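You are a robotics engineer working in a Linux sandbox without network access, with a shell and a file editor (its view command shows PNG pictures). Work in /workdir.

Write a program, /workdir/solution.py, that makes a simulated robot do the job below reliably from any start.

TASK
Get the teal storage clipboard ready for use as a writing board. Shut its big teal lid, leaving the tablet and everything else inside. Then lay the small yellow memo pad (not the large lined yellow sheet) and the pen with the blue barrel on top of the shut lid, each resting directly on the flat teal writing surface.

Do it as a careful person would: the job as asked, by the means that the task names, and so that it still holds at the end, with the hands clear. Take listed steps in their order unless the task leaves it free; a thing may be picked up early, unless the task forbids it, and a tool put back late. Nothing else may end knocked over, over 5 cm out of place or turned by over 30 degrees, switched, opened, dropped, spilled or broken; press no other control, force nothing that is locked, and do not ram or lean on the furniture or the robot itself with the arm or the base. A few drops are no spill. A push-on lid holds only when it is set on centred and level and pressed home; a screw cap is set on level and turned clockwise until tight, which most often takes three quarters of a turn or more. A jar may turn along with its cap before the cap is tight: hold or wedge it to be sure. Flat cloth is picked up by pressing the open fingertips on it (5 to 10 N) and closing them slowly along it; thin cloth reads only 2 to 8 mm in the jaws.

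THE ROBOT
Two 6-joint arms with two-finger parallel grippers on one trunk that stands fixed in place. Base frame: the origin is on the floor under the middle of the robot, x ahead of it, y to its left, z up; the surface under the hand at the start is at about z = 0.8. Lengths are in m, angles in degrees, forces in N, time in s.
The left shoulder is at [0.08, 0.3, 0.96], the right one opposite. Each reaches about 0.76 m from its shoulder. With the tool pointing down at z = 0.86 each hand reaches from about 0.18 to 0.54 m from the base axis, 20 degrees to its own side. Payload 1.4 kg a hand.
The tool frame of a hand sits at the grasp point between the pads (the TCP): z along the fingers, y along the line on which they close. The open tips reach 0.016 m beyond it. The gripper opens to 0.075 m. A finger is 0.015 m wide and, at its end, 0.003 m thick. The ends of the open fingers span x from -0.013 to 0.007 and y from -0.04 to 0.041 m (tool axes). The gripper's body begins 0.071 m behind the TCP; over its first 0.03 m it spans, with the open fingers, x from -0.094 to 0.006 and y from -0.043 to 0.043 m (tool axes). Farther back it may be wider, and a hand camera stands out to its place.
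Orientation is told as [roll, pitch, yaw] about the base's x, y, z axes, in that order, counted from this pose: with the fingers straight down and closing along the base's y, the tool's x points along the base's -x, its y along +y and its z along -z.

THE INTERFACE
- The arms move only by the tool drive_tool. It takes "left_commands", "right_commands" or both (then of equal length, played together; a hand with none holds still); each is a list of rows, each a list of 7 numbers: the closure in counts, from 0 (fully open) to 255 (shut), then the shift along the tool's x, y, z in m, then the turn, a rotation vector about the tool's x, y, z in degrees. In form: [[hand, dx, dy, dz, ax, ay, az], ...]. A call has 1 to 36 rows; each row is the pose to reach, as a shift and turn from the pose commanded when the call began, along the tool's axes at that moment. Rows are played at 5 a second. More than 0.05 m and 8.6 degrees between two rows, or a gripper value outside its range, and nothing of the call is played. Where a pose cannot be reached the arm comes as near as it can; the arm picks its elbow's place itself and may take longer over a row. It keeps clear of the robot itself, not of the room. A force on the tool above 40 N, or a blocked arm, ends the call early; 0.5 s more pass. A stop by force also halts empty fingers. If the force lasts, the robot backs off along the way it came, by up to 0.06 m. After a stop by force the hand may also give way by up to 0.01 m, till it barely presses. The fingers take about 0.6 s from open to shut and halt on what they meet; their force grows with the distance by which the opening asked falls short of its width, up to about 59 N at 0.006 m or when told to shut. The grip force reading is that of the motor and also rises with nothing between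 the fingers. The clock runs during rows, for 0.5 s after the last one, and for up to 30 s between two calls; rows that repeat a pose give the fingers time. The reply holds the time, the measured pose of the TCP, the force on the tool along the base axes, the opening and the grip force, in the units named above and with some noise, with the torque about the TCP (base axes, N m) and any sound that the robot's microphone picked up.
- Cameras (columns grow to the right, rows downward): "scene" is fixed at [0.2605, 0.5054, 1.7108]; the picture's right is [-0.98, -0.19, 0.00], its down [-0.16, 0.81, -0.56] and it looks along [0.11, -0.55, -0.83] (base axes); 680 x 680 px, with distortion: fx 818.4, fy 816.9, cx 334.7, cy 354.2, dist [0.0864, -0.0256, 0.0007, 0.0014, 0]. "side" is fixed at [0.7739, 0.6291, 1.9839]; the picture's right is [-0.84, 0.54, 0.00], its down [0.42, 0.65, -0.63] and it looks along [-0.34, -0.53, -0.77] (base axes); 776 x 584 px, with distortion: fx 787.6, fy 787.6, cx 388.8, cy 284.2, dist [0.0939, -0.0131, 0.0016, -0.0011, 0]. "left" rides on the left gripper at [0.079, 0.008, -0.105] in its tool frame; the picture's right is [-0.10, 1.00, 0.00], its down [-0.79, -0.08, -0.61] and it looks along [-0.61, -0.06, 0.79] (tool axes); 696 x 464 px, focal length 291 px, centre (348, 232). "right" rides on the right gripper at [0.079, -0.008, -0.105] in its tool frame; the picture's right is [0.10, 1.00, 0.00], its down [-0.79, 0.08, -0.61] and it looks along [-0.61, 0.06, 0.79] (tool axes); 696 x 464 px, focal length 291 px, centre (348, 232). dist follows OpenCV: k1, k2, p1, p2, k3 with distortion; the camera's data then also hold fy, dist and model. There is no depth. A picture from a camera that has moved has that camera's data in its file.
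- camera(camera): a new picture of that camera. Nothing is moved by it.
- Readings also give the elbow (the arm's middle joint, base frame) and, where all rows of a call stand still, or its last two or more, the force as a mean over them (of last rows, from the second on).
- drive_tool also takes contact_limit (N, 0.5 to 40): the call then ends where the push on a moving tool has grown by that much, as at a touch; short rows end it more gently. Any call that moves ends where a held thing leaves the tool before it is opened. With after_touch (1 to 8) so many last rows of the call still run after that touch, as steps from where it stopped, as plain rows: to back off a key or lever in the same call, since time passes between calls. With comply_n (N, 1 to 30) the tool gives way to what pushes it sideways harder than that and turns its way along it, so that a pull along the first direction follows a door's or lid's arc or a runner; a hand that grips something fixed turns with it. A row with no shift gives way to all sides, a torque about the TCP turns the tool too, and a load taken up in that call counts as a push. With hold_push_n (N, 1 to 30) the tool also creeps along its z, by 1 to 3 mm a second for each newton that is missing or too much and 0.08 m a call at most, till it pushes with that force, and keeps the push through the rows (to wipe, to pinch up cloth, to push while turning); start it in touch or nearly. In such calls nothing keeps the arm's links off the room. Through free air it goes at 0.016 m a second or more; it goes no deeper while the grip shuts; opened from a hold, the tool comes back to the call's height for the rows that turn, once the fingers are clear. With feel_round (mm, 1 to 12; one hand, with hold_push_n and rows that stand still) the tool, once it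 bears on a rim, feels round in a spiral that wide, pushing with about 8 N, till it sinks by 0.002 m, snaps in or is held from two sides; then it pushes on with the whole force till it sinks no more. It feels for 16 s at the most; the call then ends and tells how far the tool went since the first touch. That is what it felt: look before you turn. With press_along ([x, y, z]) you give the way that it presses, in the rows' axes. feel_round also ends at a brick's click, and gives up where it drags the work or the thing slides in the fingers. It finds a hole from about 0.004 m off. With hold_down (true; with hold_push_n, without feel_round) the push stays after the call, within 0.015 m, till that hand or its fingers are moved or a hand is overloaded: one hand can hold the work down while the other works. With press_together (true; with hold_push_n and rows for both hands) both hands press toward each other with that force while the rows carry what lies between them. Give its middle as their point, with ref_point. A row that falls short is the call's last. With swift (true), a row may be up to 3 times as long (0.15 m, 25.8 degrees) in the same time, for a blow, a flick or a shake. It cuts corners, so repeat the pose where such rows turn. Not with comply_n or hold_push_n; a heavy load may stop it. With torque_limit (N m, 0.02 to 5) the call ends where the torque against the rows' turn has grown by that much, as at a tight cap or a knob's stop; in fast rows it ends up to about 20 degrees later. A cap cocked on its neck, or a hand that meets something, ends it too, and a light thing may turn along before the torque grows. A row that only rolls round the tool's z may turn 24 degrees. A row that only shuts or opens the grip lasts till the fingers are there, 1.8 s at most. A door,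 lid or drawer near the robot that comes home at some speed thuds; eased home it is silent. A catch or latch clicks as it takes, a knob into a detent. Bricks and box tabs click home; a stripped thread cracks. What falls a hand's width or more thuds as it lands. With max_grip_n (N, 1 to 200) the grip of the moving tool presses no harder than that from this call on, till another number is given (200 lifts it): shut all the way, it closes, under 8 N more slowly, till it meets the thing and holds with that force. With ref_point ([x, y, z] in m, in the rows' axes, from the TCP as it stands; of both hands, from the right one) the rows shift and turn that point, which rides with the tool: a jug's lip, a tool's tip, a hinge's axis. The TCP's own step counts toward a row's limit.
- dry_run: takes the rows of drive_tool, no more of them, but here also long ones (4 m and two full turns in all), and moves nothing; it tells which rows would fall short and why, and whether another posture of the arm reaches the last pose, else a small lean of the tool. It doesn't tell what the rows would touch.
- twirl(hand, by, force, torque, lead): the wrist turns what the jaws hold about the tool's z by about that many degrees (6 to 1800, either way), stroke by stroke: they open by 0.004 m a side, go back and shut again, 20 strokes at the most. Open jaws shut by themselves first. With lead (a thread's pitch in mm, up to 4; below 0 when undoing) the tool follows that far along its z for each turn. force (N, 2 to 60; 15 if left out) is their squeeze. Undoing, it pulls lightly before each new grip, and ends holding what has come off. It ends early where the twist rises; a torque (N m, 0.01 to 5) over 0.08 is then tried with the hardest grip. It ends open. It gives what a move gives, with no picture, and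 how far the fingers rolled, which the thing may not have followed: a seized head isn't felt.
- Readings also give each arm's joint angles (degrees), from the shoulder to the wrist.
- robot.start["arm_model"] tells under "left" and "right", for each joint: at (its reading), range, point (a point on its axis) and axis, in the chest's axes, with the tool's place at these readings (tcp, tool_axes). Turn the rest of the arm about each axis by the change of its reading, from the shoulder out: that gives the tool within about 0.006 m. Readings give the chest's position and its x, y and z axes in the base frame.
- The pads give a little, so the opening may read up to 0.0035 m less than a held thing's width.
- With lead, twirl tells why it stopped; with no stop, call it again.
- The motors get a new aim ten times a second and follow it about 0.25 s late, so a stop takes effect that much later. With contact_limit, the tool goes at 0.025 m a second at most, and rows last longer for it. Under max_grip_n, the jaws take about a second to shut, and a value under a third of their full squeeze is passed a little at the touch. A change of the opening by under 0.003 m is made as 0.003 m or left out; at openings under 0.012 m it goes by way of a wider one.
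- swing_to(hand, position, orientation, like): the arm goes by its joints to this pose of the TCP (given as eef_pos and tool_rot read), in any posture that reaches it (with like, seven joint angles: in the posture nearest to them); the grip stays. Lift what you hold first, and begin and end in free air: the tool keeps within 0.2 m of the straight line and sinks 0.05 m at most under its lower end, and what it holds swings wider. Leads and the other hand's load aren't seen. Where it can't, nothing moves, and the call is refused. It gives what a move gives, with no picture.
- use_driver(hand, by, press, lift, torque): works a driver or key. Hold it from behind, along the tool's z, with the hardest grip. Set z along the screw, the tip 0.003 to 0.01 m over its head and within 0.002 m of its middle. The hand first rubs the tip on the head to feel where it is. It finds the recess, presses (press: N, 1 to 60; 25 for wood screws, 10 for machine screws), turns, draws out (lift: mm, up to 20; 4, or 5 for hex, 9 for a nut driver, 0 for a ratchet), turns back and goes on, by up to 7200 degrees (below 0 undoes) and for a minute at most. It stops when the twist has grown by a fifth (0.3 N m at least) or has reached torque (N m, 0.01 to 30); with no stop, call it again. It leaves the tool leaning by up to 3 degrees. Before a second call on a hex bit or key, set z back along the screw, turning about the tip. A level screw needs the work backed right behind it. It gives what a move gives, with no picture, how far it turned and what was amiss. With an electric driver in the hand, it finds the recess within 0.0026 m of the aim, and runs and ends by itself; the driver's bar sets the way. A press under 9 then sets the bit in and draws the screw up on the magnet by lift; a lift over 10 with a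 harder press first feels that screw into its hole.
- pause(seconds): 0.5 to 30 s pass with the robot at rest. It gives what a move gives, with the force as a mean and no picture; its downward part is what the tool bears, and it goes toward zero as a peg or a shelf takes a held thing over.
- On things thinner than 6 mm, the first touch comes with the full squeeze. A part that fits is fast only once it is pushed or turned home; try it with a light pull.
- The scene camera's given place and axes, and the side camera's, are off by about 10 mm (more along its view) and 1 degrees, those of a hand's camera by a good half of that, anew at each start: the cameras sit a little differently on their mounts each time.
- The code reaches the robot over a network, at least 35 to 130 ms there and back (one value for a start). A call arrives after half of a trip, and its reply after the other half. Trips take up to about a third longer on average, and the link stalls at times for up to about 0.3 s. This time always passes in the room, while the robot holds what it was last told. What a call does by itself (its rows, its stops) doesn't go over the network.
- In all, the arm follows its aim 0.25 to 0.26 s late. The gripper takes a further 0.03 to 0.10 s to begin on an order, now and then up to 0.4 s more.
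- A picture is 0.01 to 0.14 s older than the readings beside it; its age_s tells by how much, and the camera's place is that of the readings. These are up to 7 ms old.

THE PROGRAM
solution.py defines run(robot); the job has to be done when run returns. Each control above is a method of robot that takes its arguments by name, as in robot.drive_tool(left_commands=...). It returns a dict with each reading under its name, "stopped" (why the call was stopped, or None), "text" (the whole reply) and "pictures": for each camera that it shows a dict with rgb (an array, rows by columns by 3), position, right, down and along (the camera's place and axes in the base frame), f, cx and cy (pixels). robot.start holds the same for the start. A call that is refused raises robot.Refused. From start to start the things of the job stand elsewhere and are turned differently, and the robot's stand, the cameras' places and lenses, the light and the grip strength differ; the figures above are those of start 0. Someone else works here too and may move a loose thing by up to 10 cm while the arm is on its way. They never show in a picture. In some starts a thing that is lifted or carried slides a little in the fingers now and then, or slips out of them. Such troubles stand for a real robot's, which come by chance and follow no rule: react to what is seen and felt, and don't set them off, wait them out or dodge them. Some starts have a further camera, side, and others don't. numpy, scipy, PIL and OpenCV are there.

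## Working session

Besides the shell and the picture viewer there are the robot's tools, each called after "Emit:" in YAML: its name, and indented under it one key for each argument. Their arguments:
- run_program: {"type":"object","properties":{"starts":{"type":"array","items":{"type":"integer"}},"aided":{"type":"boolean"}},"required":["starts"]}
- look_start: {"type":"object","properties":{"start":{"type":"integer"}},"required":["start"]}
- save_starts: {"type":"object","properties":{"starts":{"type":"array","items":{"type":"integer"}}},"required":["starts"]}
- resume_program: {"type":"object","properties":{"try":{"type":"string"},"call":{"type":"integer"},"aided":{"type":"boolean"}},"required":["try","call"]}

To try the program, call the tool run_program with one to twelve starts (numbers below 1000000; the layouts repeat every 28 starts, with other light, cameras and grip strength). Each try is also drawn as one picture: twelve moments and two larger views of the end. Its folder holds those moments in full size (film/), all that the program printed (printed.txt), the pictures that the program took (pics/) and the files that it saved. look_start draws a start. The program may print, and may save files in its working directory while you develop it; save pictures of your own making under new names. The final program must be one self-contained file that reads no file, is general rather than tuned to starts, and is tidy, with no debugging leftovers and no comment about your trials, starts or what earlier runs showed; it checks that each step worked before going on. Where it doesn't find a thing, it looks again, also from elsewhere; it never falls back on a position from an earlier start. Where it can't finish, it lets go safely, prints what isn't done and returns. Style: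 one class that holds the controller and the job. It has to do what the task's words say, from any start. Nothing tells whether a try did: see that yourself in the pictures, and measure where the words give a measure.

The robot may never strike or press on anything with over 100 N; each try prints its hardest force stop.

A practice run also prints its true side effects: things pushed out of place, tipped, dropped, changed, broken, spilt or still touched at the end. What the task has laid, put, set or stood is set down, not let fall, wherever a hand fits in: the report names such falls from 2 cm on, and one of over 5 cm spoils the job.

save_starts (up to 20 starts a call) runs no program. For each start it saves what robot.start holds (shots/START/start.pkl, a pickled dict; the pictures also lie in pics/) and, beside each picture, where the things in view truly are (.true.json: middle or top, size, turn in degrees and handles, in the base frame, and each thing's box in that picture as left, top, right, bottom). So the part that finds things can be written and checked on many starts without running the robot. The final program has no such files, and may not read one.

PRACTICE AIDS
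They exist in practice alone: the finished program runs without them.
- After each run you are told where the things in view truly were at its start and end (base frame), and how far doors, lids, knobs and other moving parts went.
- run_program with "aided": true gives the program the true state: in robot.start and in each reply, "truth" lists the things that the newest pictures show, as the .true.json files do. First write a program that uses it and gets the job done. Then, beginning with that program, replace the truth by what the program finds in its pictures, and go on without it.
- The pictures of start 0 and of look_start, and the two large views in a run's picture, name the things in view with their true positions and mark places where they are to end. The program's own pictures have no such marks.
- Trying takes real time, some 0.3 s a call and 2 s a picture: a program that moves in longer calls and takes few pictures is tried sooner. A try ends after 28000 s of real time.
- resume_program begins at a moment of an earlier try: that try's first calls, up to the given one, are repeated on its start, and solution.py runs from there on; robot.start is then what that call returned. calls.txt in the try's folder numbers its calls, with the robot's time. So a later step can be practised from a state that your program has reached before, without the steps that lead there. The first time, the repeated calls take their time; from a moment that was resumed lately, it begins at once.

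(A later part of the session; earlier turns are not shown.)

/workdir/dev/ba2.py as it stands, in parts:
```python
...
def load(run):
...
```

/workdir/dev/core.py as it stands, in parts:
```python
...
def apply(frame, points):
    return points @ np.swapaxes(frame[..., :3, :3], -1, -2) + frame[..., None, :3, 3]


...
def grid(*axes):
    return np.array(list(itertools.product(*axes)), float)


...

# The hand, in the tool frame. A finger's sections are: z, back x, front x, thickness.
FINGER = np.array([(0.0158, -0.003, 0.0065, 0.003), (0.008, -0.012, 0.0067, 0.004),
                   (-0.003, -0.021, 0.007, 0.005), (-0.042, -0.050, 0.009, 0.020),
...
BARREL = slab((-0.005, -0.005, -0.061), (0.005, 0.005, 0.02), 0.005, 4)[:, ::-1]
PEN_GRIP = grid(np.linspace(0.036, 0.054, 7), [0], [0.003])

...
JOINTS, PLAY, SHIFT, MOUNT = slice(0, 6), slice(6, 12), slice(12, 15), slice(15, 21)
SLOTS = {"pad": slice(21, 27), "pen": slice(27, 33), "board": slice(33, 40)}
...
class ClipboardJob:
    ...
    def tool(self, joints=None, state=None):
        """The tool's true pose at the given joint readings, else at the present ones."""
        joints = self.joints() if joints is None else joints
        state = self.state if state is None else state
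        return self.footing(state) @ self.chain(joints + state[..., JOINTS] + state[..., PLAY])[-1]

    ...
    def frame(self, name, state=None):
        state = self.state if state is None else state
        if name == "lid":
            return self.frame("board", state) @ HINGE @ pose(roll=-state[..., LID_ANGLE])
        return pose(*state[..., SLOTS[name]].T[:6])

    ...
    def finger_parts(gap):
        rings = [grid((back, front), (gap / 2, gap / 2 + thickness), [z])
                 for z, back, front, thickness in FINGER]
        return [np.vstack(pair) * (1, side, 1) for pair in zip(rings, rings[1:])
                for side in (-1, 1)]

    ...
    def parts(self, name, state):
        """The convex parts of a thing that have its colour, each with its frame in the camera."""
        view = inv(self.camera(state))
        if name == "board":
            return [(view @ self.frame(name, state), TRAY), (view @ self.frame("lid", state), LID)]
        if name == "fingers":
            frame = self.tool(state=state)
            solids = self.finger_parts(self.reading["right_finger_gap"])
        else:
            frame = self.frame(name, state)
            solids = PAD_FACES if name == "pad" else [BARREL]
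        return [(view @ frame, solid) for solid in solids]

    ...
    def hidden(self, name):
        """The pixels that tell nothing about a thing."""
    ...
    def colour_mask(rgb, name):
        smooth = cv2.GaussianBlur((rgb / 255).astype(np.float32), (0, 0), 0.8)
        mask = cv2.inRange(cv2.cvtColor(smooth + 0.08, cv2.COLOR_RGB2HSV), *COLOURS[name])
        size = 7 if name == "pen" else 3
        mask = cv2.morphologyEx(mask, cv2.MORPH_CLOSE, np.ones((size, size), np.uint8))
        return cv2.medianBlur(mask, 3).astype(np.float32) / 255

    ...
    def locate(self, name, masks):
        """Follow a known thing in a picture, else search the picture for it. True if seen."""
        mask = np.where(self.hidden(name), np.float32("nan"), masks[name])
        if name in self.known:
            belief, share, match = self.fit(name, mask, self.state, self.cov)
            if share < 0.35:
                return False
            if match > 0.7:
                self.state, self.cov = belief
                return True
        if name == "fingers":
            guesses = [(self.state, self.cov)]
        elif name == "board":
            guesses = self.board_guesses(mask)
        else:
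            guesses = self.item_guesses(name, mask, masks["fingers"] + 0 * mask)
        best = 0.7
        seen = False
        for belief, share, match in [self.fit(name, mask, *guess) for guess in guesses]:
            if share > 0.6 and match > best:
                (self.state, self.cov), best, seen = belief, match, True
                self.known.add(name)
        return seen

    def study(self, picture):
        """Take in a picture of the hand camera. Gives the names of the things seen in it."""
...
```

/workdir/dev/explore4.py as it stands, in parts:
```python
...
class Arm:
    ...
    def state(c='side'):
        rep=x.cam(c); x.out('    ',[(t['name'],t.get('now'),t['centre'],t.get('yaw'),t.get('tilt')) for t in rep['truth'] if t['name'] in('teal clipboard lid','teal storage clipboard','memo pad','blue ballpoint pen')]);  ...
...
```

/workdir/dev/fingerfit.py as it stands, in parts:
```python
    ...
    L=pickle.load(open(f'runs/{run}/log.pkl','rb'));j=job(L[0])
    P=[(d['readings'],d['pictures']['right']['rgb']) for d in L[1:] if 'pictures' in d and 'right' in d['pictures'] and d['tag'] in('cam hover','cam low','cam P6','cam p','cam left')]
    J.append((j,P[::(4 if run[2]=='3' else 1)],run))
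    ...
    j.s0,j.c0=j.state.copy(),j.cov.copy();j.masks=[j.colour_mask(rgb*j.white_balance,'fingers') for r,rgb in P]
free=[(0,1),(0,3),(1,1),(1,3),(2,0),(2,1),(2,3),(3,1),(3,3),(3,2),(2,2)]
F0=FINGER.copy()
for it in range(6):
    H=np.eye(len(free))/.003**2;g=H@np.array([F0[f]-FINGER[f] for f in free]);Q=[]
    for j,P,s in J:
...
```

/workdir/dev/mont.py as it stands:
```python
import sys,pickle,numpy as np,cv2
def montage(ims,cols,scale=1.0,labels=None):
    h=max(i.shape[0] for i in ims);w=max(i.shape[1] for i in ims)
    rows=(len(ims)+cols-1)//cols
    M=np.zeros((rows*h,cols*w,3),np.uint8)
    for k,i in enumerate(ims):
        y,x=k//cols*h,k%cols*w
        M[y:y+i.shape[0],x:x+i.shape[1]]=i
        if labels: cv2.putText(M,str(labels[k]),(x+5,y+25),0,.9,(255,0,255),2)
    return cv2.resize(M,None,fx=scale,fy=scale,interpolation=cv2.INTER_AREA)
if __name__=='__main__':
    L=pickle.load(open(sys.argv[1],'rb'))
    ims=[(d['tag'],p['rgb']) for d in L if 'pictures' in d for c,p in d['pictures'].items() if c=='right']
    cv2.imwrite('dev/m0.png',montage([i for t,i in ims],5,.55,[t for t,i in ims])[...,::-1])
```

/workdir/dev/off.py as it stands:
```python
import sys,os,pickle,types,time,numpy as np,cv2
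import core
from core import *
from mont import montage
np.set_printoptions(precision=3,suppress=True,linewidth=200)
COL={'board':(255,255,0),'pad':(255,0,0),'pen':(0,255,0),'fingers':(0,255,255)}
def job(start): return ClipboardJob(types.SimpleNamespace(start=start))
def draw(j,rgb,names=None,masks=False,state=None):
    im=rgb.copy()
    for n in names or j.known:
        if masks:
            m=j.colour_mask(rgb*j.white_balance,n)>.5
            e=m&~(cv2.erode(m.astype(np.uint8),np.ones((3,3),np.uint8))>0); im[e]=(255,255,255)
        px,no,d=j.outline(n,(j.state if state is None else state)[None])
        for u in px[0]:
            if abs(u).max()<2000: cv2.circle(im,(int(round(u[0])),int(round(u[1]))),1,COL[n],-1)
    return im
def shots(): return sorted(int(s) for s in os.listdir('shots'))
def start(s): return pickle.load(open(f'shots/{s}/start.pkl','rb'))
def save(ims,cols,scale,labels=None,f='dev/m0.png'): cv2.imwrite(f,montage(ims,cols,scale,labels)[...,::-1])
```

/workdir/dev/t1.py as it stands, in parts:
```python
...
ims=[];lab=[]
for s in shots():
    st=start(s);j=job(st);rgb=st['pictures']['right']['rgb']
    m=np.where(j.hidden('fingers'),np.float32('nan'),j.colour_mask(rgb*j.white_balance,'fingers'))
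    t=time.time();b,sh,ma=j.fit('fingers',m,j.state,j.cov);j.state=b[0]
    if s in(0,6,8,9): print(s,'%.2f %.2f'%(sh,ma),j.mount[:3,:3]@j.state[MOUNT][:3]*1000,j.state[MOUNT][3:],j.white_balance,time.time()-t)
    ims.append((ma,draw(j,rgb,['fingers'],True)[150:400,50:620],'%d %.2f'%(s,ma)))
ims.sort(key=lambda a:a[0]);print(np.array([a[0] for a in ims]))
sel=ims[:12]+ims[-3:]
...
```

```bash
cd /workdir && python3 - <<'E'
s=open('dev/core.py').read()
a=s.index('FINGER = ');b=s.index('TIP = ')
s=s[:a]+'''FINGER = np.array([(0.0158, -0.0044, 0.0065, 0.0023), (0.008, -0.0123, 0.0066, 0.0036),
                   (-0.0088, -0.0246, 0.0066, 0.0066), (-0.042, -0.0475, 0.0063, 0.021),
                   (-0.062, -0.065, 0.011, 0.022)])
'''+s[b:]
s=s.replace("if share > 0.6 and match > best","if share > (0.3 if name == 'fingers' else 0.6) and match > best")
open('dev/core.py','w').write(s)
E
cat > dev/t2.py <<'E'
from off import *
run=sys.argv[1]
L=pickle.load(open(f'runs/{run}/log.pkl','rb'));j=job(L[0]);fits=[]
f0=j.fit
def fit(name,*a):
    r=f0(name,*a);fits.append((name,r[1],r[2]));return r
j.fit=fit
tr={};ims=[];lab=[]
for d in L:
    for t in d.get('truth',[]):
        n={'memo pad':'pad','blue ballpoint pen':'pen','teal storage clipboard':'board'}.get(t['name'])
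        if n and not(n=='pad' and abs(t['centre'][2]-.807)<.0005 and t['yaw']==-91): tr[n]=t
    if 'pictures' in d and 'right' in d['pictures']:
        j.reading=d.get('readings',d);fits.clear();t=time.time();seen=j.study(d['pictures']['right']);o=''
        for n in sorted(seen):
            x=j.state[SLOTS[n]];e=(x[:3]-tr[n]['centre'])*1000;y=(x[5]-tr[n]['yaw']-(90 if n=='board' else 0)+180)%360-180
            o+=' %s(%.0f %.0f %.0f|%.1f%s)'%(n,e[0],e[1],e[2]+14*(n=='board'),y,' L%.1f'%x[6] if n=='board' else '')
        best={}
        for n,a,b in fits:
            if a>.3 and b>best.get(n,(0,-9))[1]: best[n]=(a,b)
        print(len(ims),d['tag'][4:],'%.1fs'%(time.time()-t),o,' '.join('%s %.2f/%.2f'%(n[:2],*v) for n,v in best.items()))
        ims.append(draw(j,d['pictures']['right']['rgb'],masks=True));lab.append(len(ims)-1)
    elif d['tag'].startswith('go'):
        j.reading=d;z=apply(j.tool(),np.vstack(j.finger_parts(d['right_finger_gap'])))[:,2].min()
        if z<.806 and d['tag'] not in('go ease','go grip'): print('      ',d['tag'],'tip %.4f'%z)
print(j.state[:21])
if len(sys.argv)>2:
    k=eval(sys.argv[2]);save([ims[i] for i in k],3,.9,[lab[i] for i in k])
E
python3 dev/t2.py 004_start0 '[1,2,3,4,13,14,16,17,24]'; python3 dev/t2.py 003_start8
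```

```text
0 t 0.4s  pad(1 2 0|3.4) fi 0.41/0.81 pa 1.00/0.98
1 P1 0.3s  pad(2 0 0|1.0) bo 0.34/0.84 pa 1.00/0.98 pe 0.55/0.94
2 P2 0.3s  pen(1 -2 -0|-1.1) bo 0.31/0.46 pa 0.31/0.99 pe 1.00/0.90
3 P3 0.2s  bo 0.90/0.68
4 P4 0.2s  bo 0.53/0.34
5 in 0.2s  bo 0.91/0.55
6 arc 0.2s  pen(3 1 -0|-2.3) bo 0.41/0.20 pe 0.76/0.89
7 arc 0.3s  bo 0.50/0.33
8 arc 0.3s  bo 0.49/0.47
9 arc 0.3s  bo 0.59/0.64
10 arc 0.0s  
11 arc 0.0s  pen(3 -0 -0|-2.4) pe 0.57/0.88
12 arc 0.0s  pen(4 1 -0|-2.1) pe 1.00/0.92
13 P5 0.3s  pad(1 1 1|0.1) pen(1 -0 -0|-2.1) bo 0.33/0.94 pa 0.69/0.98 pe 1.00/0.88
14 over 0.3s  pad(1 1 1|0.3) pen(1 -0 -0|-2.1) bo 0.30/0.36 pa 0.36/0.91 pe 1.00/0.95
15 P6 0.2s  pad(1 1 1|0.2) pen(1 -0 -0|-2.1) bo 0.34/0.44 pa 1.00/0.98 pe 1.00/0.87
16 hover 0.3s  pad(1 0 1|0.1) pen(1 -1 -1|-2.2) pa 1.00/0.99 pe 0.55/0.97
17 low 0.0s  pad(1 0 1|0.1) pen(1 -1 -0|-2.2) pa 1.00/0.99 pe 0.47/0.98
       go down tip 0.8027
18 down 0.0s  pad(1 -0 1|0.1) pen(1 -1 -0|-2.2) pa 1.00/0.97 pe 0.37/0.99
19 grip 0.0s  pad(1 -0 -0|0.0) pen(1 -1 -0|-2.2) pa 0.74/0.97 pe 0.57/0.93
20 lift 0.3s  pen(1 -1 -0|-2.2) pa 0.80/0.54 pe 0.67/0.88
21 carry 0.3s  pen(1 -1 -0|-2.1) bo 0.32/0.57 pe 1.00/0.96
22 set 0.3s  pen(2 -1 -0|-2.1) bo 0.31/0.57 pe 1.00/0.95
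23 left 0.3s  pen(2 -1 -0|-2.1) bo 0.39/0.36 pe 1.00/0.95
24 hover 0.0s  pen(2 -1 -1|-2.0) pa 0.35/0.00 pe 1.00/0.97
25 low 0.0s  pen(2 -0 -1|-1.8) pa 0.35/0.00 pe 1.00/0.97
       go down tip 0.8046
26 down 0.0s  pen(2 -0 -1|-1.7) pe 1.00/0.97
27 grip 0.0s  pen(4 5 -0|1.2) pe 0.65/0.94
28 lift 0.1s  pen(17 -3 -47|-2.9) pa 0.39/0.00 pe 0.90/0.78
29 carry 0.3s  pen(21 8 -55|-1.0) bo 0.39/0.23 pe 0.97/0.86
30 set 0.0s  pen(18 7 -31|-0.7) pe 0.76/0.84
31 left 0.3s  pen(19 7 -31|-0.3) bo 0.36/0.33 pe 1.00/0.92
[-0.083 -1.192  1.571  1.346 -0.667  2.876  0.     0.     0.     0.     0.     0.     0.     0.     0.003  0.005 -0.002  0.005 -0.627 -0.232 -0.096]
0 t 0.1s  pad(-2 7 0|-174.8) pen(2 17 -0|4.3) fi 0.38/0.87 pa 0.85/0.98 pe 0.86/0.96
1 p 0.3s  pad(3 -0 0|178.7) pen(2 -5 0|-2.8) bo 0.34/0.87 pa 1.00/0.92 pe 1.00/0.86
2 p 0.3s  pen(2 -8 0|-3.7) bo 0.30/0.34 pa 0.61/0.58 pe 1.00/0.77
3 p 0.0s  pen(2 -5 0|-3.0) pe 1.00/0.74
4 p 0.0s  pen(3 -5 0|-2.9) pa 0.31/0.13 pe 1.00/0.86
5 p 0.0s  pen(3 -5 0|-3.0) pe 0.94/0.79
6 p 0.3s  pad(3 2 0|178.7) pen(3 -4 0|-3.1) pa 0.83/0.98 pe 0.96/0.82
7 p 0.0s  pad(3 1 0|178.7) pen(2 -5 0|-3.2) pa 1.00/0.98 pe 0.47/0.92
8 p 0.0s  pad(2 -0 1|178.7) pen(2 -5 -0|-2.9) pa 0.99/0.96 pe 0.99/0.87
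9 p 0.0s  pad(2 0 1|178.6) pen(2 -5 -0|-2.9) pa 1.00/0.98 pe 1.00/0.79
10 p 0.3s  pad(2 0 1|178.6) pen(2 -5 -0|-2.9) bo 0.58/0.15 pa 0.85/0.95 pe 0.93/0.86
11 p 0.3s  pad(-1 1 1|-0.8) pen(2 -5 -0|-3.0) bo 0.42/0.27 pa 0.79/0.92 pe 0.63/0.91
12 p 0.0s  pad(-1 0 1|-0.9) pen(2 -5 -0|-2.9) pa 0.72/0.94 pe 0.68/0.73
13 p 0.3s  pad(-1 0 1|-0.9) pen(2 -6 -0|-2.9) bo 0.43/0.27 pa 0.83/0.92 pe 0.63/0.91
14 p 0.3s  pad(0 -1 1|-1.3) pen(1 -6 -0|-3.1) pa 0.88/0.94 pe 1.00/0.83
15 p 0.3s  pad(1 -1 1|-1.1) pa 0.46/0.95
16 p 0.3s  pad(1 -1 1|-0.9) pen(1 -6 -0|-2.8) bo 0.31/0.16 pa 0.60/0.96 pe 0.54/0.98
17 p 0.3s  pad(1 -2 1|-1.1) pen(1 -6 -0|-2.7) bo 0.34/0.75 pa 1.00/0.96 pe 1.00/0.85
18 p 0.0s  pad(0 -1 1|-1.0) pa 0.78/0.97
19 p 0.3s  pad(1 -1 1|-1.0) pen(1 -6 -0|-2.8) pa 1.00/0.94 pe 1.00/0.88
20 p 0.0s  pad(1 -1 1|-1.0) pen(1 -6 -0|-2.7) pa 0.76/0.95 pe 0.54/0.94
21 pre 0.0s  pad(1 -1 1|-1.1) pa 0.64/0.97
       go z tip 0.8045
22 z 0.0s  pad(1 -2 1|-1.1) pa 0.60/0.95
       go z tip 0.7994
       go z tip 0.7987
23 z 0.0s  pad(1 -2 1|-1.1) pa 0.59/0.97
       go z tip 0.7979
       go z tip 0.7978
24 z 0.0s  pad(1 -2 1|-1.1) pa 0.59/0.91
       go z tip 0.7979
       go z tip 0.7972
25 z 0.0s  pad(1 -2 1|-1.1) pa 0.57/0.94
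26 pre 0.0s  pad(1 -2 1|-1.2) pa 1.00/0.97
       go z tip 0.8052
       go z tip 0.8040
27 z 0.0s  pad(1 -2 1|-1.1) pa 1.00/0.95
       go z tip 0.8012
       go z tip 0.7992
28 z 0.0s  pad(1 -2 1|-1.1) pa 1.00/0.95
       go z tip 0.7988
       go z tip 0.7985
29 z 0.0s  pad(1 -1 1|-1.1) pa 1.00/0.92
       go z tip 0.7976
       go z tip 0.7975
30 z 0.0s  pad(1 -1 0|-1.0) pa 1.00/0.91
31 touch 0.0s  pad(1 -1 0|-1.0) pa 1.00/0.96
       go touch tip 0.8003
32 touch 0.0s  pad(1 -1 0|-1.0) pen(2 -6 -0|-2.7) pa 1.00/0.95 pe 0.35/0.99
[ 0.075  0.808 -2.488  6.733 -0.04   5.861  0.     0.     0.     0.     0.     0.     0.     0.     0.001 -0.01  -0.008  0.002  0.183 -0.029  0.411]
```

View /workdir/dev/m0.png

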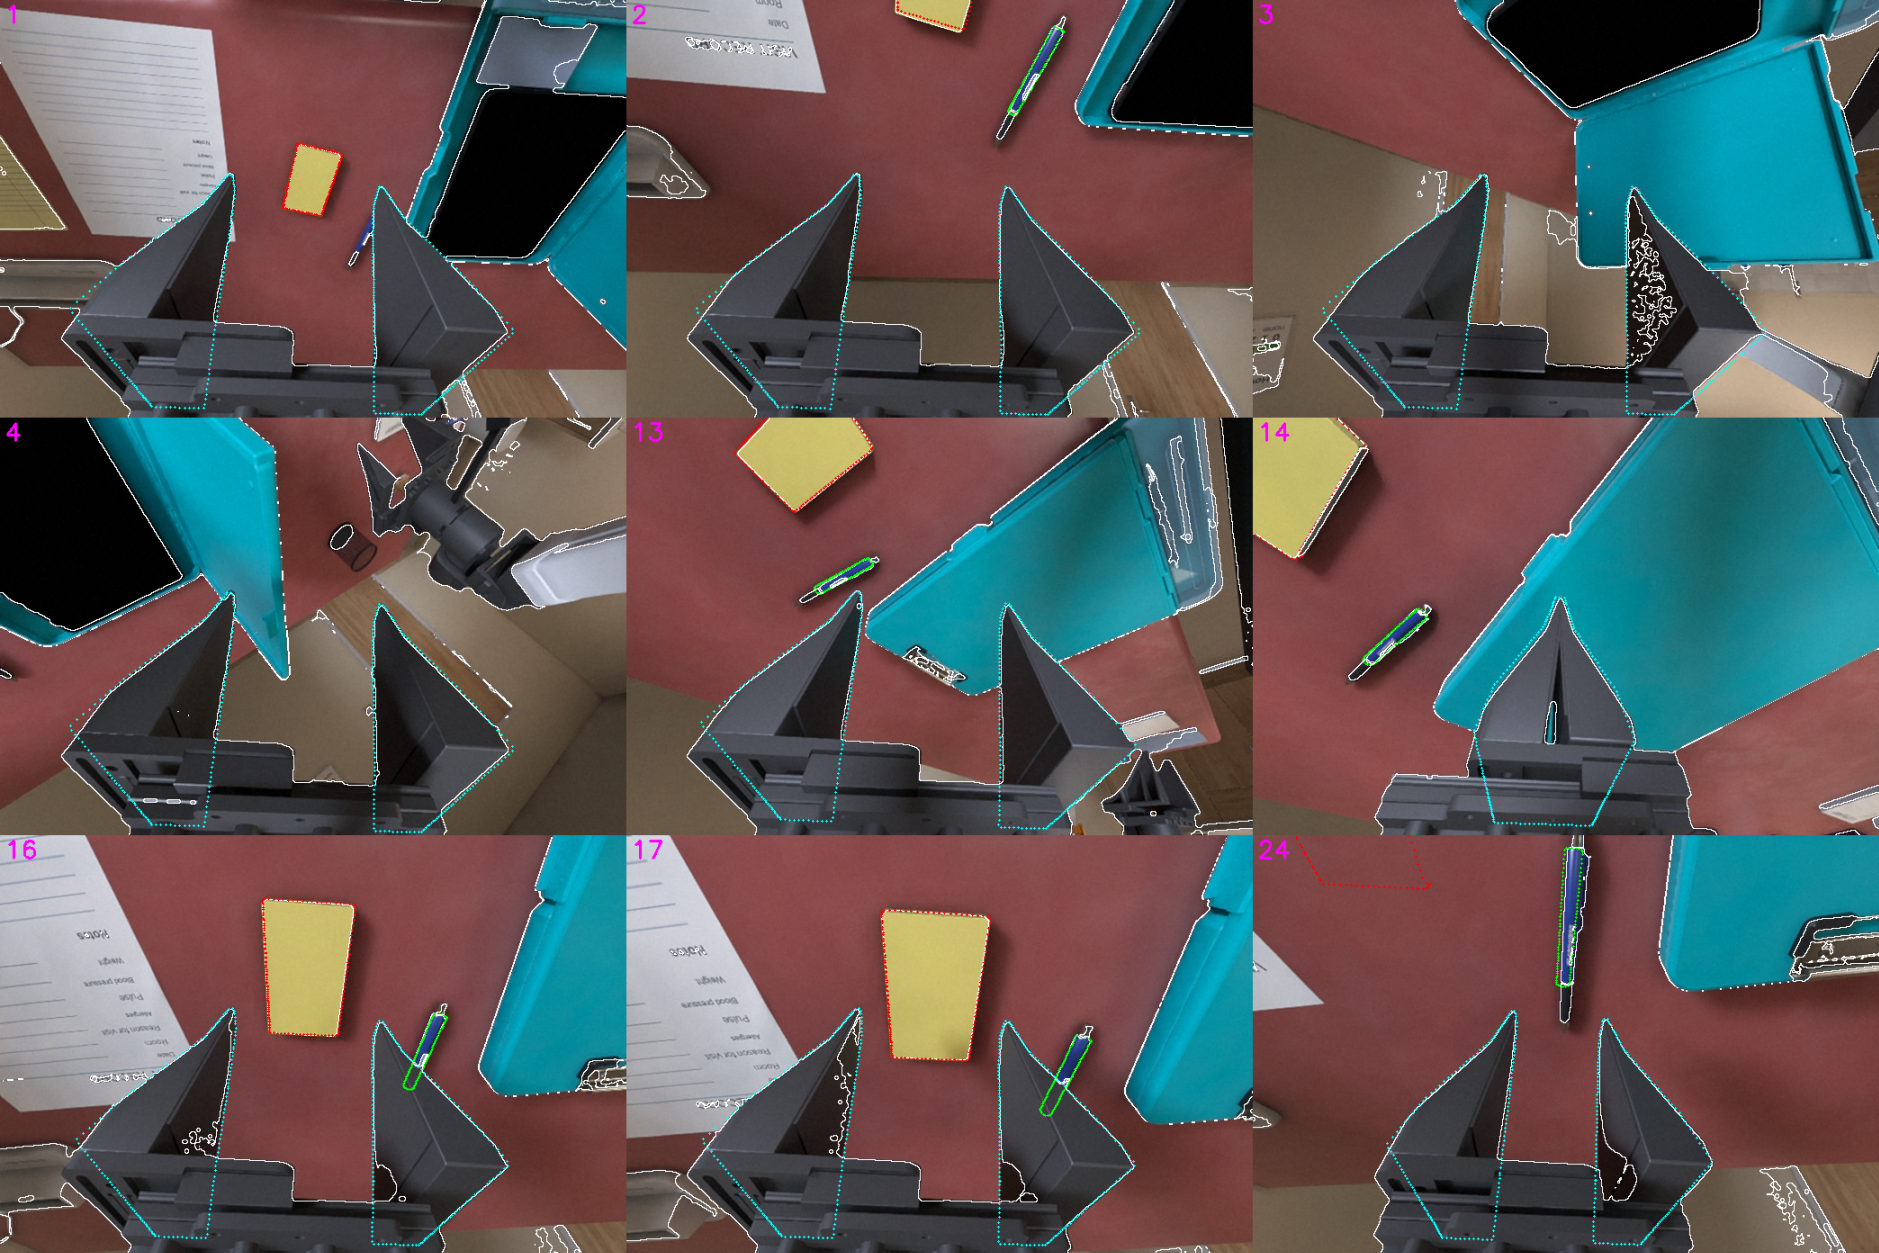

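```bash
cd /workdir && python3 - <<'E'
s=open('dev/core.py').read()
a=s.index('# The hand, in');b=s.index('TIP = ')
s=s[:a]+'''# The hand, in the tool frame. A shut finger's sections are: z, back x, front x, inner y, outer y.
FINGER = np.array([(0.0158, -0.0044, 0.0065, 0, 0.0026), (0.008, -0.0123, 0.0066, 0.0003, 0.004),
                   (-0.0088, -0.0246, 0.0066, 0.0007, 0.0072), (-0.042, -0.0475, 0.0063, 0.0015, 0.022),
                   (-0.062, -0.065, 0.01, 0.002, 0.024)])
'''+s[b:]
s=s.replace('''(gap / 2, gap / 2 + thickness), [z])
                 for z, back, front, thickness in FINGER]''','''(gap / 2 + inner, gap / 2 + outer), [z])
                 for z, back, front, inner, outer in FINGER]''')
s=s.replace('PEN_GRIP = ','PEN_CLIP = grid((-0.058, -0.019), (0, 0.008), (-0.002, 0.002))\nPEN_GRIP = ').replace('else [BARREL]','else [BARREL, PEN_CLIP]')
open('dev/core.py','w').write(s)
s=open('dev/fingerfit.py').read()
s=s.replace("free=[(0,1),(0,3),(1,1),(1,3),(2,0),(2,1),(2,3),(3,1),(3,3),(3,2),(2,2)]","free=[(0,1),(0,3),(1,1),(1,3),(2,0),(2,1),(2,3),(3,1),(3,3),(3,2),(2,2),(0,4),(1,4),(2,4),(3,4)]").replace("'cam left')","'cam left','cam over','cam pre','cam z')").replace("range(6):\n    H","range(9):\n    H")
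open('dev/fingerfit.py','w').write(s)
E
python3 dev/fingerfit.py
```

```text
0 0.7785869419835093 0.36814977550652006
1 0.7893520870383087 0.44376475434161833
2 0.8008103525760977 0.45185357339155
3 0.802716409060521 0.4762137215395529
4 0.8071789577388196 0.4682711533469851
5 0.8080100907434313 0.4690451655222774
6 0.8074273163549742 0.4687730772408228
7 0.8089734290139562 0.4722147532922229
8 0.8057879401946574 0.47794659128758815
[[ 15.8  -3.7   6.5  -0.2   2. ]
 [  8.  -13.3   6.6   0.2   3.4]
 [-10.8 -30.3   7.3   1.    6.3]
 [-42.  -51.6   7.1   1.5  19.6]
 [-62.  -65.   10.    2.   24. ]]
004_start0 [-2.725  3.929  7.778] [-0.102  0.225 -0.198]
004_start2 [5.411 7.461 1.123] [ 0.037  0.589 -0.101]
004_start11 [-11.203   2.482   3.116] [0.221 0.046 0.088]
003_start0 [-2.26   4.132  7.313] [-0.292  0.149 -0.182]
003_start6 [-3.057 10.203  9.116] [-0.058  0.294 -0.003]
003_start8 [  2.12  -10.363  10.363] [-0.024  0.079  0.22 ]
003_start9 [-4.518  3.847  2.897] [-0.177 -0.168 -0.376]
```

```bash
cd /workdir && python3 - <<'E'
s=open('dev/core.py').read()
a=s.index('FINGER = ');b=s.index('TIP = ')
s=s[:a]+'''FINGER = np.array([(0.0158, -0.0037, 0.0065, 0, 0.0022),
                   (0.008, -0.0133, 0.0066, 0.0003, 0.0035),
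                   (-0.0108, -0.0303, 0.0073, 0.001, 0.0064),
                   (-0.042, -0.0516, 0.0071, 0.0015, 0.0197),
                   (-0.062, -0.065, 0.01, 0.002, 0.022)])
'''+s[b:]
open('dev/core.py','w').write(s)
s=open('dev/t2.py').read()
s=s.replace("'tip %.4f'%z)","'tip %.4f'%z,d['right_finger_gap'],'read',d['right_eef_pos'][2],'cmd %.4f'%d['cmd']['right'][0][2],'F',d['right_ft_force'][2])")
open('dev/t2.py','w').write(s)
E
for r in 003_start0 003_start6 003_start8 003_start9; do python3 dev/t2.py $r | grep -E "tip|^\[|pre"; done;  for r in 004_start0 004_start2 004_start11; do python3 dev/t2.py $r | grep -E "tip|^\[|down"; done
```

```text
21 pre 0.0s  pad(2 1 1|0.8) pen(-1 4 -1|1.3) pa 0.71/0.96 pe 0.87/0.97
       go z tip 0.8048 0.075 read 0.8183 cmd 0.8140 F 1.3
       go z tip 0.8030 0.0748 read 0.8165 cmd 0.8100 F 3.5
       go z tip 0.8022 0.0748 read 0.8162 cmd 0.8060 F 3.6
       go z tip 0.8021 0.0748 read 0.816 cmd 0.8020 F 6.5
       go z tip 0.8021 0.0748 read 0.8158 cmd 0.7980 F 9.2
       go z tip 0.8015 0.0748 read 0.8154 cmd 0.7940 F 9.2
26 pre 0.0s  pad(2 0 1|0.7) pen(-2 2 -0|1.2) pa 1.00/0.99 pe 1.00/0.99
       go z tip 0.8022 0.0 read 0.8151 cmd 0.8100 F 2.5
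       go z tip 0.8021 0.0 read 0.8148 cmd 0.8060 F 3.4
       go z tip 0.8021 0.0 read 0.8146 cmd 0.8020 F 5.2
       go z tip 0.8015 0.0 read 0.8143 cmd 0.7980 F 7.1
       go z tip 0.8014 0.0 read 0.8141 cmd 0.7940 F 9.3
       go touch tip 0.8029 0.0 read 0.8156 cmd 0.7940 F 1.2
[ 0.003 -1.131  1.16   1.307 -1.256  2.528  0.     0.     0.     0.     0.     0.     0.    -0.     0.003  0.005 -0.001  0.005 -0.283 -0.107 -0.068]
21 pre 0.0s  pad(7 1 -0|179.6) pen(8 1 1|0.9) pa 0.93/0.90 pe 0.52/0.91
26 pre 0.0s  pad(8 1 -0|179.7) pa 1.00/0.92
       go z tip 0.8041 0.0 read 0.8194 cmd 0.8140 F 0.9
       go z tip 0.8003 0.0 read 0.8155 cmd 0.8100 F 2.2
       go z tip 0.8001 0.0 read 0.8152 cmd 0.8060 F 3.8
       go z tip 0.8001 0.0 read 0.815 cmd 0.8020 F 5.7
       go z tip 0.7990 0.0 read 0.8148 cmd 0.7980 F 7.6
       go z tip 0.7989 0.0 read 0.8146 cmd 0.7940 F 8.8
       go touch tip 0.8002 0.0 read 0.8162 cmd 0.7940 F 0.4
[ 0.064 -2.925  1.306 -0.313  1.32  -2.641  0.     0.     0.     0.     0.     0.     0.    -0.    -0.003  0.009 -0.002  0.006 -0.347  0.467 -0.175]
21 pre 0.0s  pad(1 -2 1|-1.0) pa 0.64/0.97
       go z tip 0.8049 0.075 read 0.8204 cmd 0.8180 F 1.6
       go z tip 0.7998 0.075 read 0.8153 cmd 0.8140 F 0.9
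       go z tip 0.7990 0.075 read 0.8148 cmd 0.8100 F 3.9
       go z tip 0.7983 0.075 read 0.8142 cmd 0.8060 F 6.1
       go z tip 0.7982 0.075 read 0.8137 cmd 0.8020 F 5.8
       go z tip 0.7982 0.075 read 0.8135 cmd 0.7980 F 8.1
       go z tip 0.7976 0.075 read 0.8132 cmd 0.7940 F 9.6
26 pre 0.0s  pad(1 -2 1|-1.1) pa 1.00/0.97
       go z tip 0.8055 0.0 read 0.8205 cmd 0.8220 F 1.3
       go z tip 0.8043 0.0 read 0.8195 cmd 0.8180 F 0.8
       go z tip 0.8015 0.0 read 0.8165 cmd 0.8140 F 0.7
       go z tip 0.7995 0.0 read 0.8146 cmd 0.8100 F 3.6
       go z tip 0.7991 0.0 read 0.8143 cmd 0.8060 F 4.5
       go z tip 0.7988 0.0 read 0.8137 cmd 0.8020 F 7.5
       go z tip 0.7979 0.0 read 0.8134 cmd 0.7980 F 9.1
       go z tip 0.7978 0.0 read 0.8131 cmd 0.7940 F 9.9
       go touch tip 0.8006 0.0 read 0.8162 cmd 0.7940 F 0.5
[ 0.039  0.657 -2.46   6.555 -0.006  5.923  0.     0.     0.     0.     0.     0.    -0.     0.     0.002 -0.01  -0.007  0.002  0.319  0.066  0.4  ]
21 pre 0.1s  pa 0.31/0.99
       go z tip 0.8060 0.0751 read 0.8197 cmd 0.8140 F 1.3
       go z tip 0.8028 0.0751 read 0.8157 cmd 0.8100 F 1.7
       go z tip 0.8021 0.0751 read 0.8153 cmd 0.8060 F 4.2
       go z tip 0.8017 0.0748 read 0.8153 cmd 0.8020 F 6.1
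       go z tip 0.8016 0.0748 read 0.815 cmd 0.7980 F 6.8
       go z tip 0.8004 0.0748 read 0.8147 cmd 0.7940 F 9.0
26 pre 0.1s  pa 0.34/0.95
       go z tip 0.8032 0.0 read 0.8165 cmd 0.8100 F 1.8
       go z tip 0.8018 0.0 read 0.8149 cmd 0.8060 F 5.0
       go z tip 0.8014 0.0 read 0.8146 cmd 0.8020 F 4.9
       go z tip 0.8007 0.0 read 0.8146 cmd 0.7980 F 7.2
       go z tip 0.8007 0.0 read 0.8143 cmd 0.7940 F 8.4
       go touch tip 0.8022 0.0 read 0.8158 cmd 0.7940 F 0.2
[ 0.045 -2.734 -0.667  2.936 -0.118  1.417  0.     0.     0.     0.     0.     0.     0.     0.     0.     0.004  0.003  0.004 -0.029 -0.253 -0.36 ]
       go down tip 0.8032 0.0748 read 0.8146 cmd 0.8042 F 4.3
18 down 0.0s  pad(2 0 1|0.0) pen(2 -1 -1|-1.0) pa 1.00/0.97 pe 0.38/0.94
       go down tip 0.8055 0.0361 read 0.8177 cmd 0.8048 F 4.6
26 down 0.0s  pen(3 -0 -1|-0.6) pe 1.00/0.99
[-0.089 -1.561  1.612  1.296 -0.601  2.973  0.     0.     0.     0.     0.     0.     0.     0.     0.004  0.005 -0.002  0.005 -0.504 -0.204 -0.093]
       go down tip 0.8016 0.0748 read 0.8165 cmd 0.8023 F 5.4
18 down 0.0s  pad(2 1 0|-0.6) pen(-1 -2 -0|0.9) pa 1.00/0.97 pe 0.37/0.93
       go down tip 0.8020 0.0358 read 0.8158 cmd 0.8005 F 6.1
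26 down 0.1s  pen(-1 -2 -0|0.8) pa 0.69/0.00 pe 1.00/0.98
[ 0.04  -0.436  0.785 -1.921  1.752 -1.379  0.     0.     0.     0.     0.     0.    -0.     0.     0.002  0.009 -0.003 -0.006 -0.098  0.074 -0.142]
       go down tip 0.7991 0.075 read 0.8146 cmd 0.8060 F 8.4
18 down 0.0s  pad(2 -0 0|-0.3) pen(14 3 -0|-1.5) pa 1.00/0.98 pe 0.62/0.95
26 down 0.0s  pen(2 -0 0|-0.4) pe 1.00/0.95
[-0.144 -1.009 -0.479 -3.873  0.494 -1.343  0.     0.     0.     0.     0.     0.    -0.    -0.     0.004  0.003  0.008  0.007 -0.176 -0.514  0.019]
```

```bash
cd /workdir && python3 - <<'E'
s=open('dev/core.py').read()
a=s.index('FINGER = ');b=s.index('TIP = ')
s=s[:a]+'''FINGER = np.array([(0.0158, -0.002, 0.003, 0, 0.0022),
                   (0.013, -0.008, 0.0074, 0, 0.0025),
                   (-0.0138, -0.0293, 0.0083, 0.001, 0.0064),
                   (-0.045, -0.0506, 0.0081, 0.0015, 0.0197),
                   (-0.065, -0.064, 0.011, 0.002, 0.022)])
'''+s[b:]
open('dev/core.py','w').write(s)
s=open('dev/fingerfit.py').read()
s+='''
A=[]
for s in shots():
    st=start(s);j=job(st);m=np.where(j.hidden('fingers'),np.float32('nan'),j.colour_mask(st['pictures']['right']['rgb']*j.white_balance,'fingers'))
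    b,sh,ma=j.fit('fingers',m,j.state,j.cov);A.append([*j.mount[:3,:3]@b[0][MOUNT][:3]*1000,sh,ma])
A=np.array(A);print(A.mean(0),A.std(0),A.min(0),A.max(0),np.sort(A[:,4]))
'''
s=s.replace("(0,3),","").replace("(1,3),","")
open('dev/fingerfit.py','w').write(s)
E
python3 dev/fingerfit.py
```

```text
0 0.8143907032568753 0.4487901176242942
1 0.8139644682526548 0.477080986528748
2 0.8145680296883906 0.47307042065374244
3 0.8179181867495382 0.4741115881435478
4 0.8163371853162462 0.47275464572891507
5 0.8167411941875808 0.46036101232508764
6 0.8168483520881366 0.4686960821712401
7 0.8175707181197918 0.4688247065904126
8 0.8161074651674644 0.4623747487779025
[[ 15.8  -1.9   3.    0.    1.8]
 [ 13.   -7.9   7.4   0.    1.3]
 [-12.7 -32.4   6.8   1.3   6.5]
 [-45.  -52.8   6.9   1.7  20.2]
 [-65.  -64.   11.    2.   22. ]]
004_start0 [-3.229  4.056  6.042] [ 0.007  0.172 -0.186]
004_start2 [ 4.778  7.566 -0.476] [ 0.175  0.557 -0.107]
004_start11 [-11.773   2.596   1.544] [0.337 0.02  0.146]
003_start0 [-2.813  4.21   5.635] [-0.155  0.111 -0.185]
003_start6 [-3.701 10.229  7.498] [0.117 0.292 0.014]
003_start8 [  1.291 -10.32    8.891] [0.201 0.077 0.19 ]
003_start9 [-5.249  3.908  1.328] [ 0.047 -0.18  -0.378]
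[-0.982  1.689  1.549  0.433  0.835] [4.785 4.682 4.528 0.036 0.089] [-12.912 -10.079  -9.79    0.359   0.518] [ 8.27  12.251  8.696  0.505  0.997] [0.518 0.695 0.71  0.723 0.724 0.737 0.743 0.743 0.754 0.757 0.758 0.772 0.777 0.78  0.784 0.796 0.799 0.802 0.805 0.806 0.813 0.815 0.819 0.82  0.823 0.823 0.823 0.826 0.832 0.833 0.833 0.848 0.848
 0.85  0.854 0.866 0.867 0.873 0.878 0.887 0.895 0.896 0.896 0.922 0.929 0.941 0.953 0.958 0.966 0.97  0.974 0.98  0.986 0.997]
```

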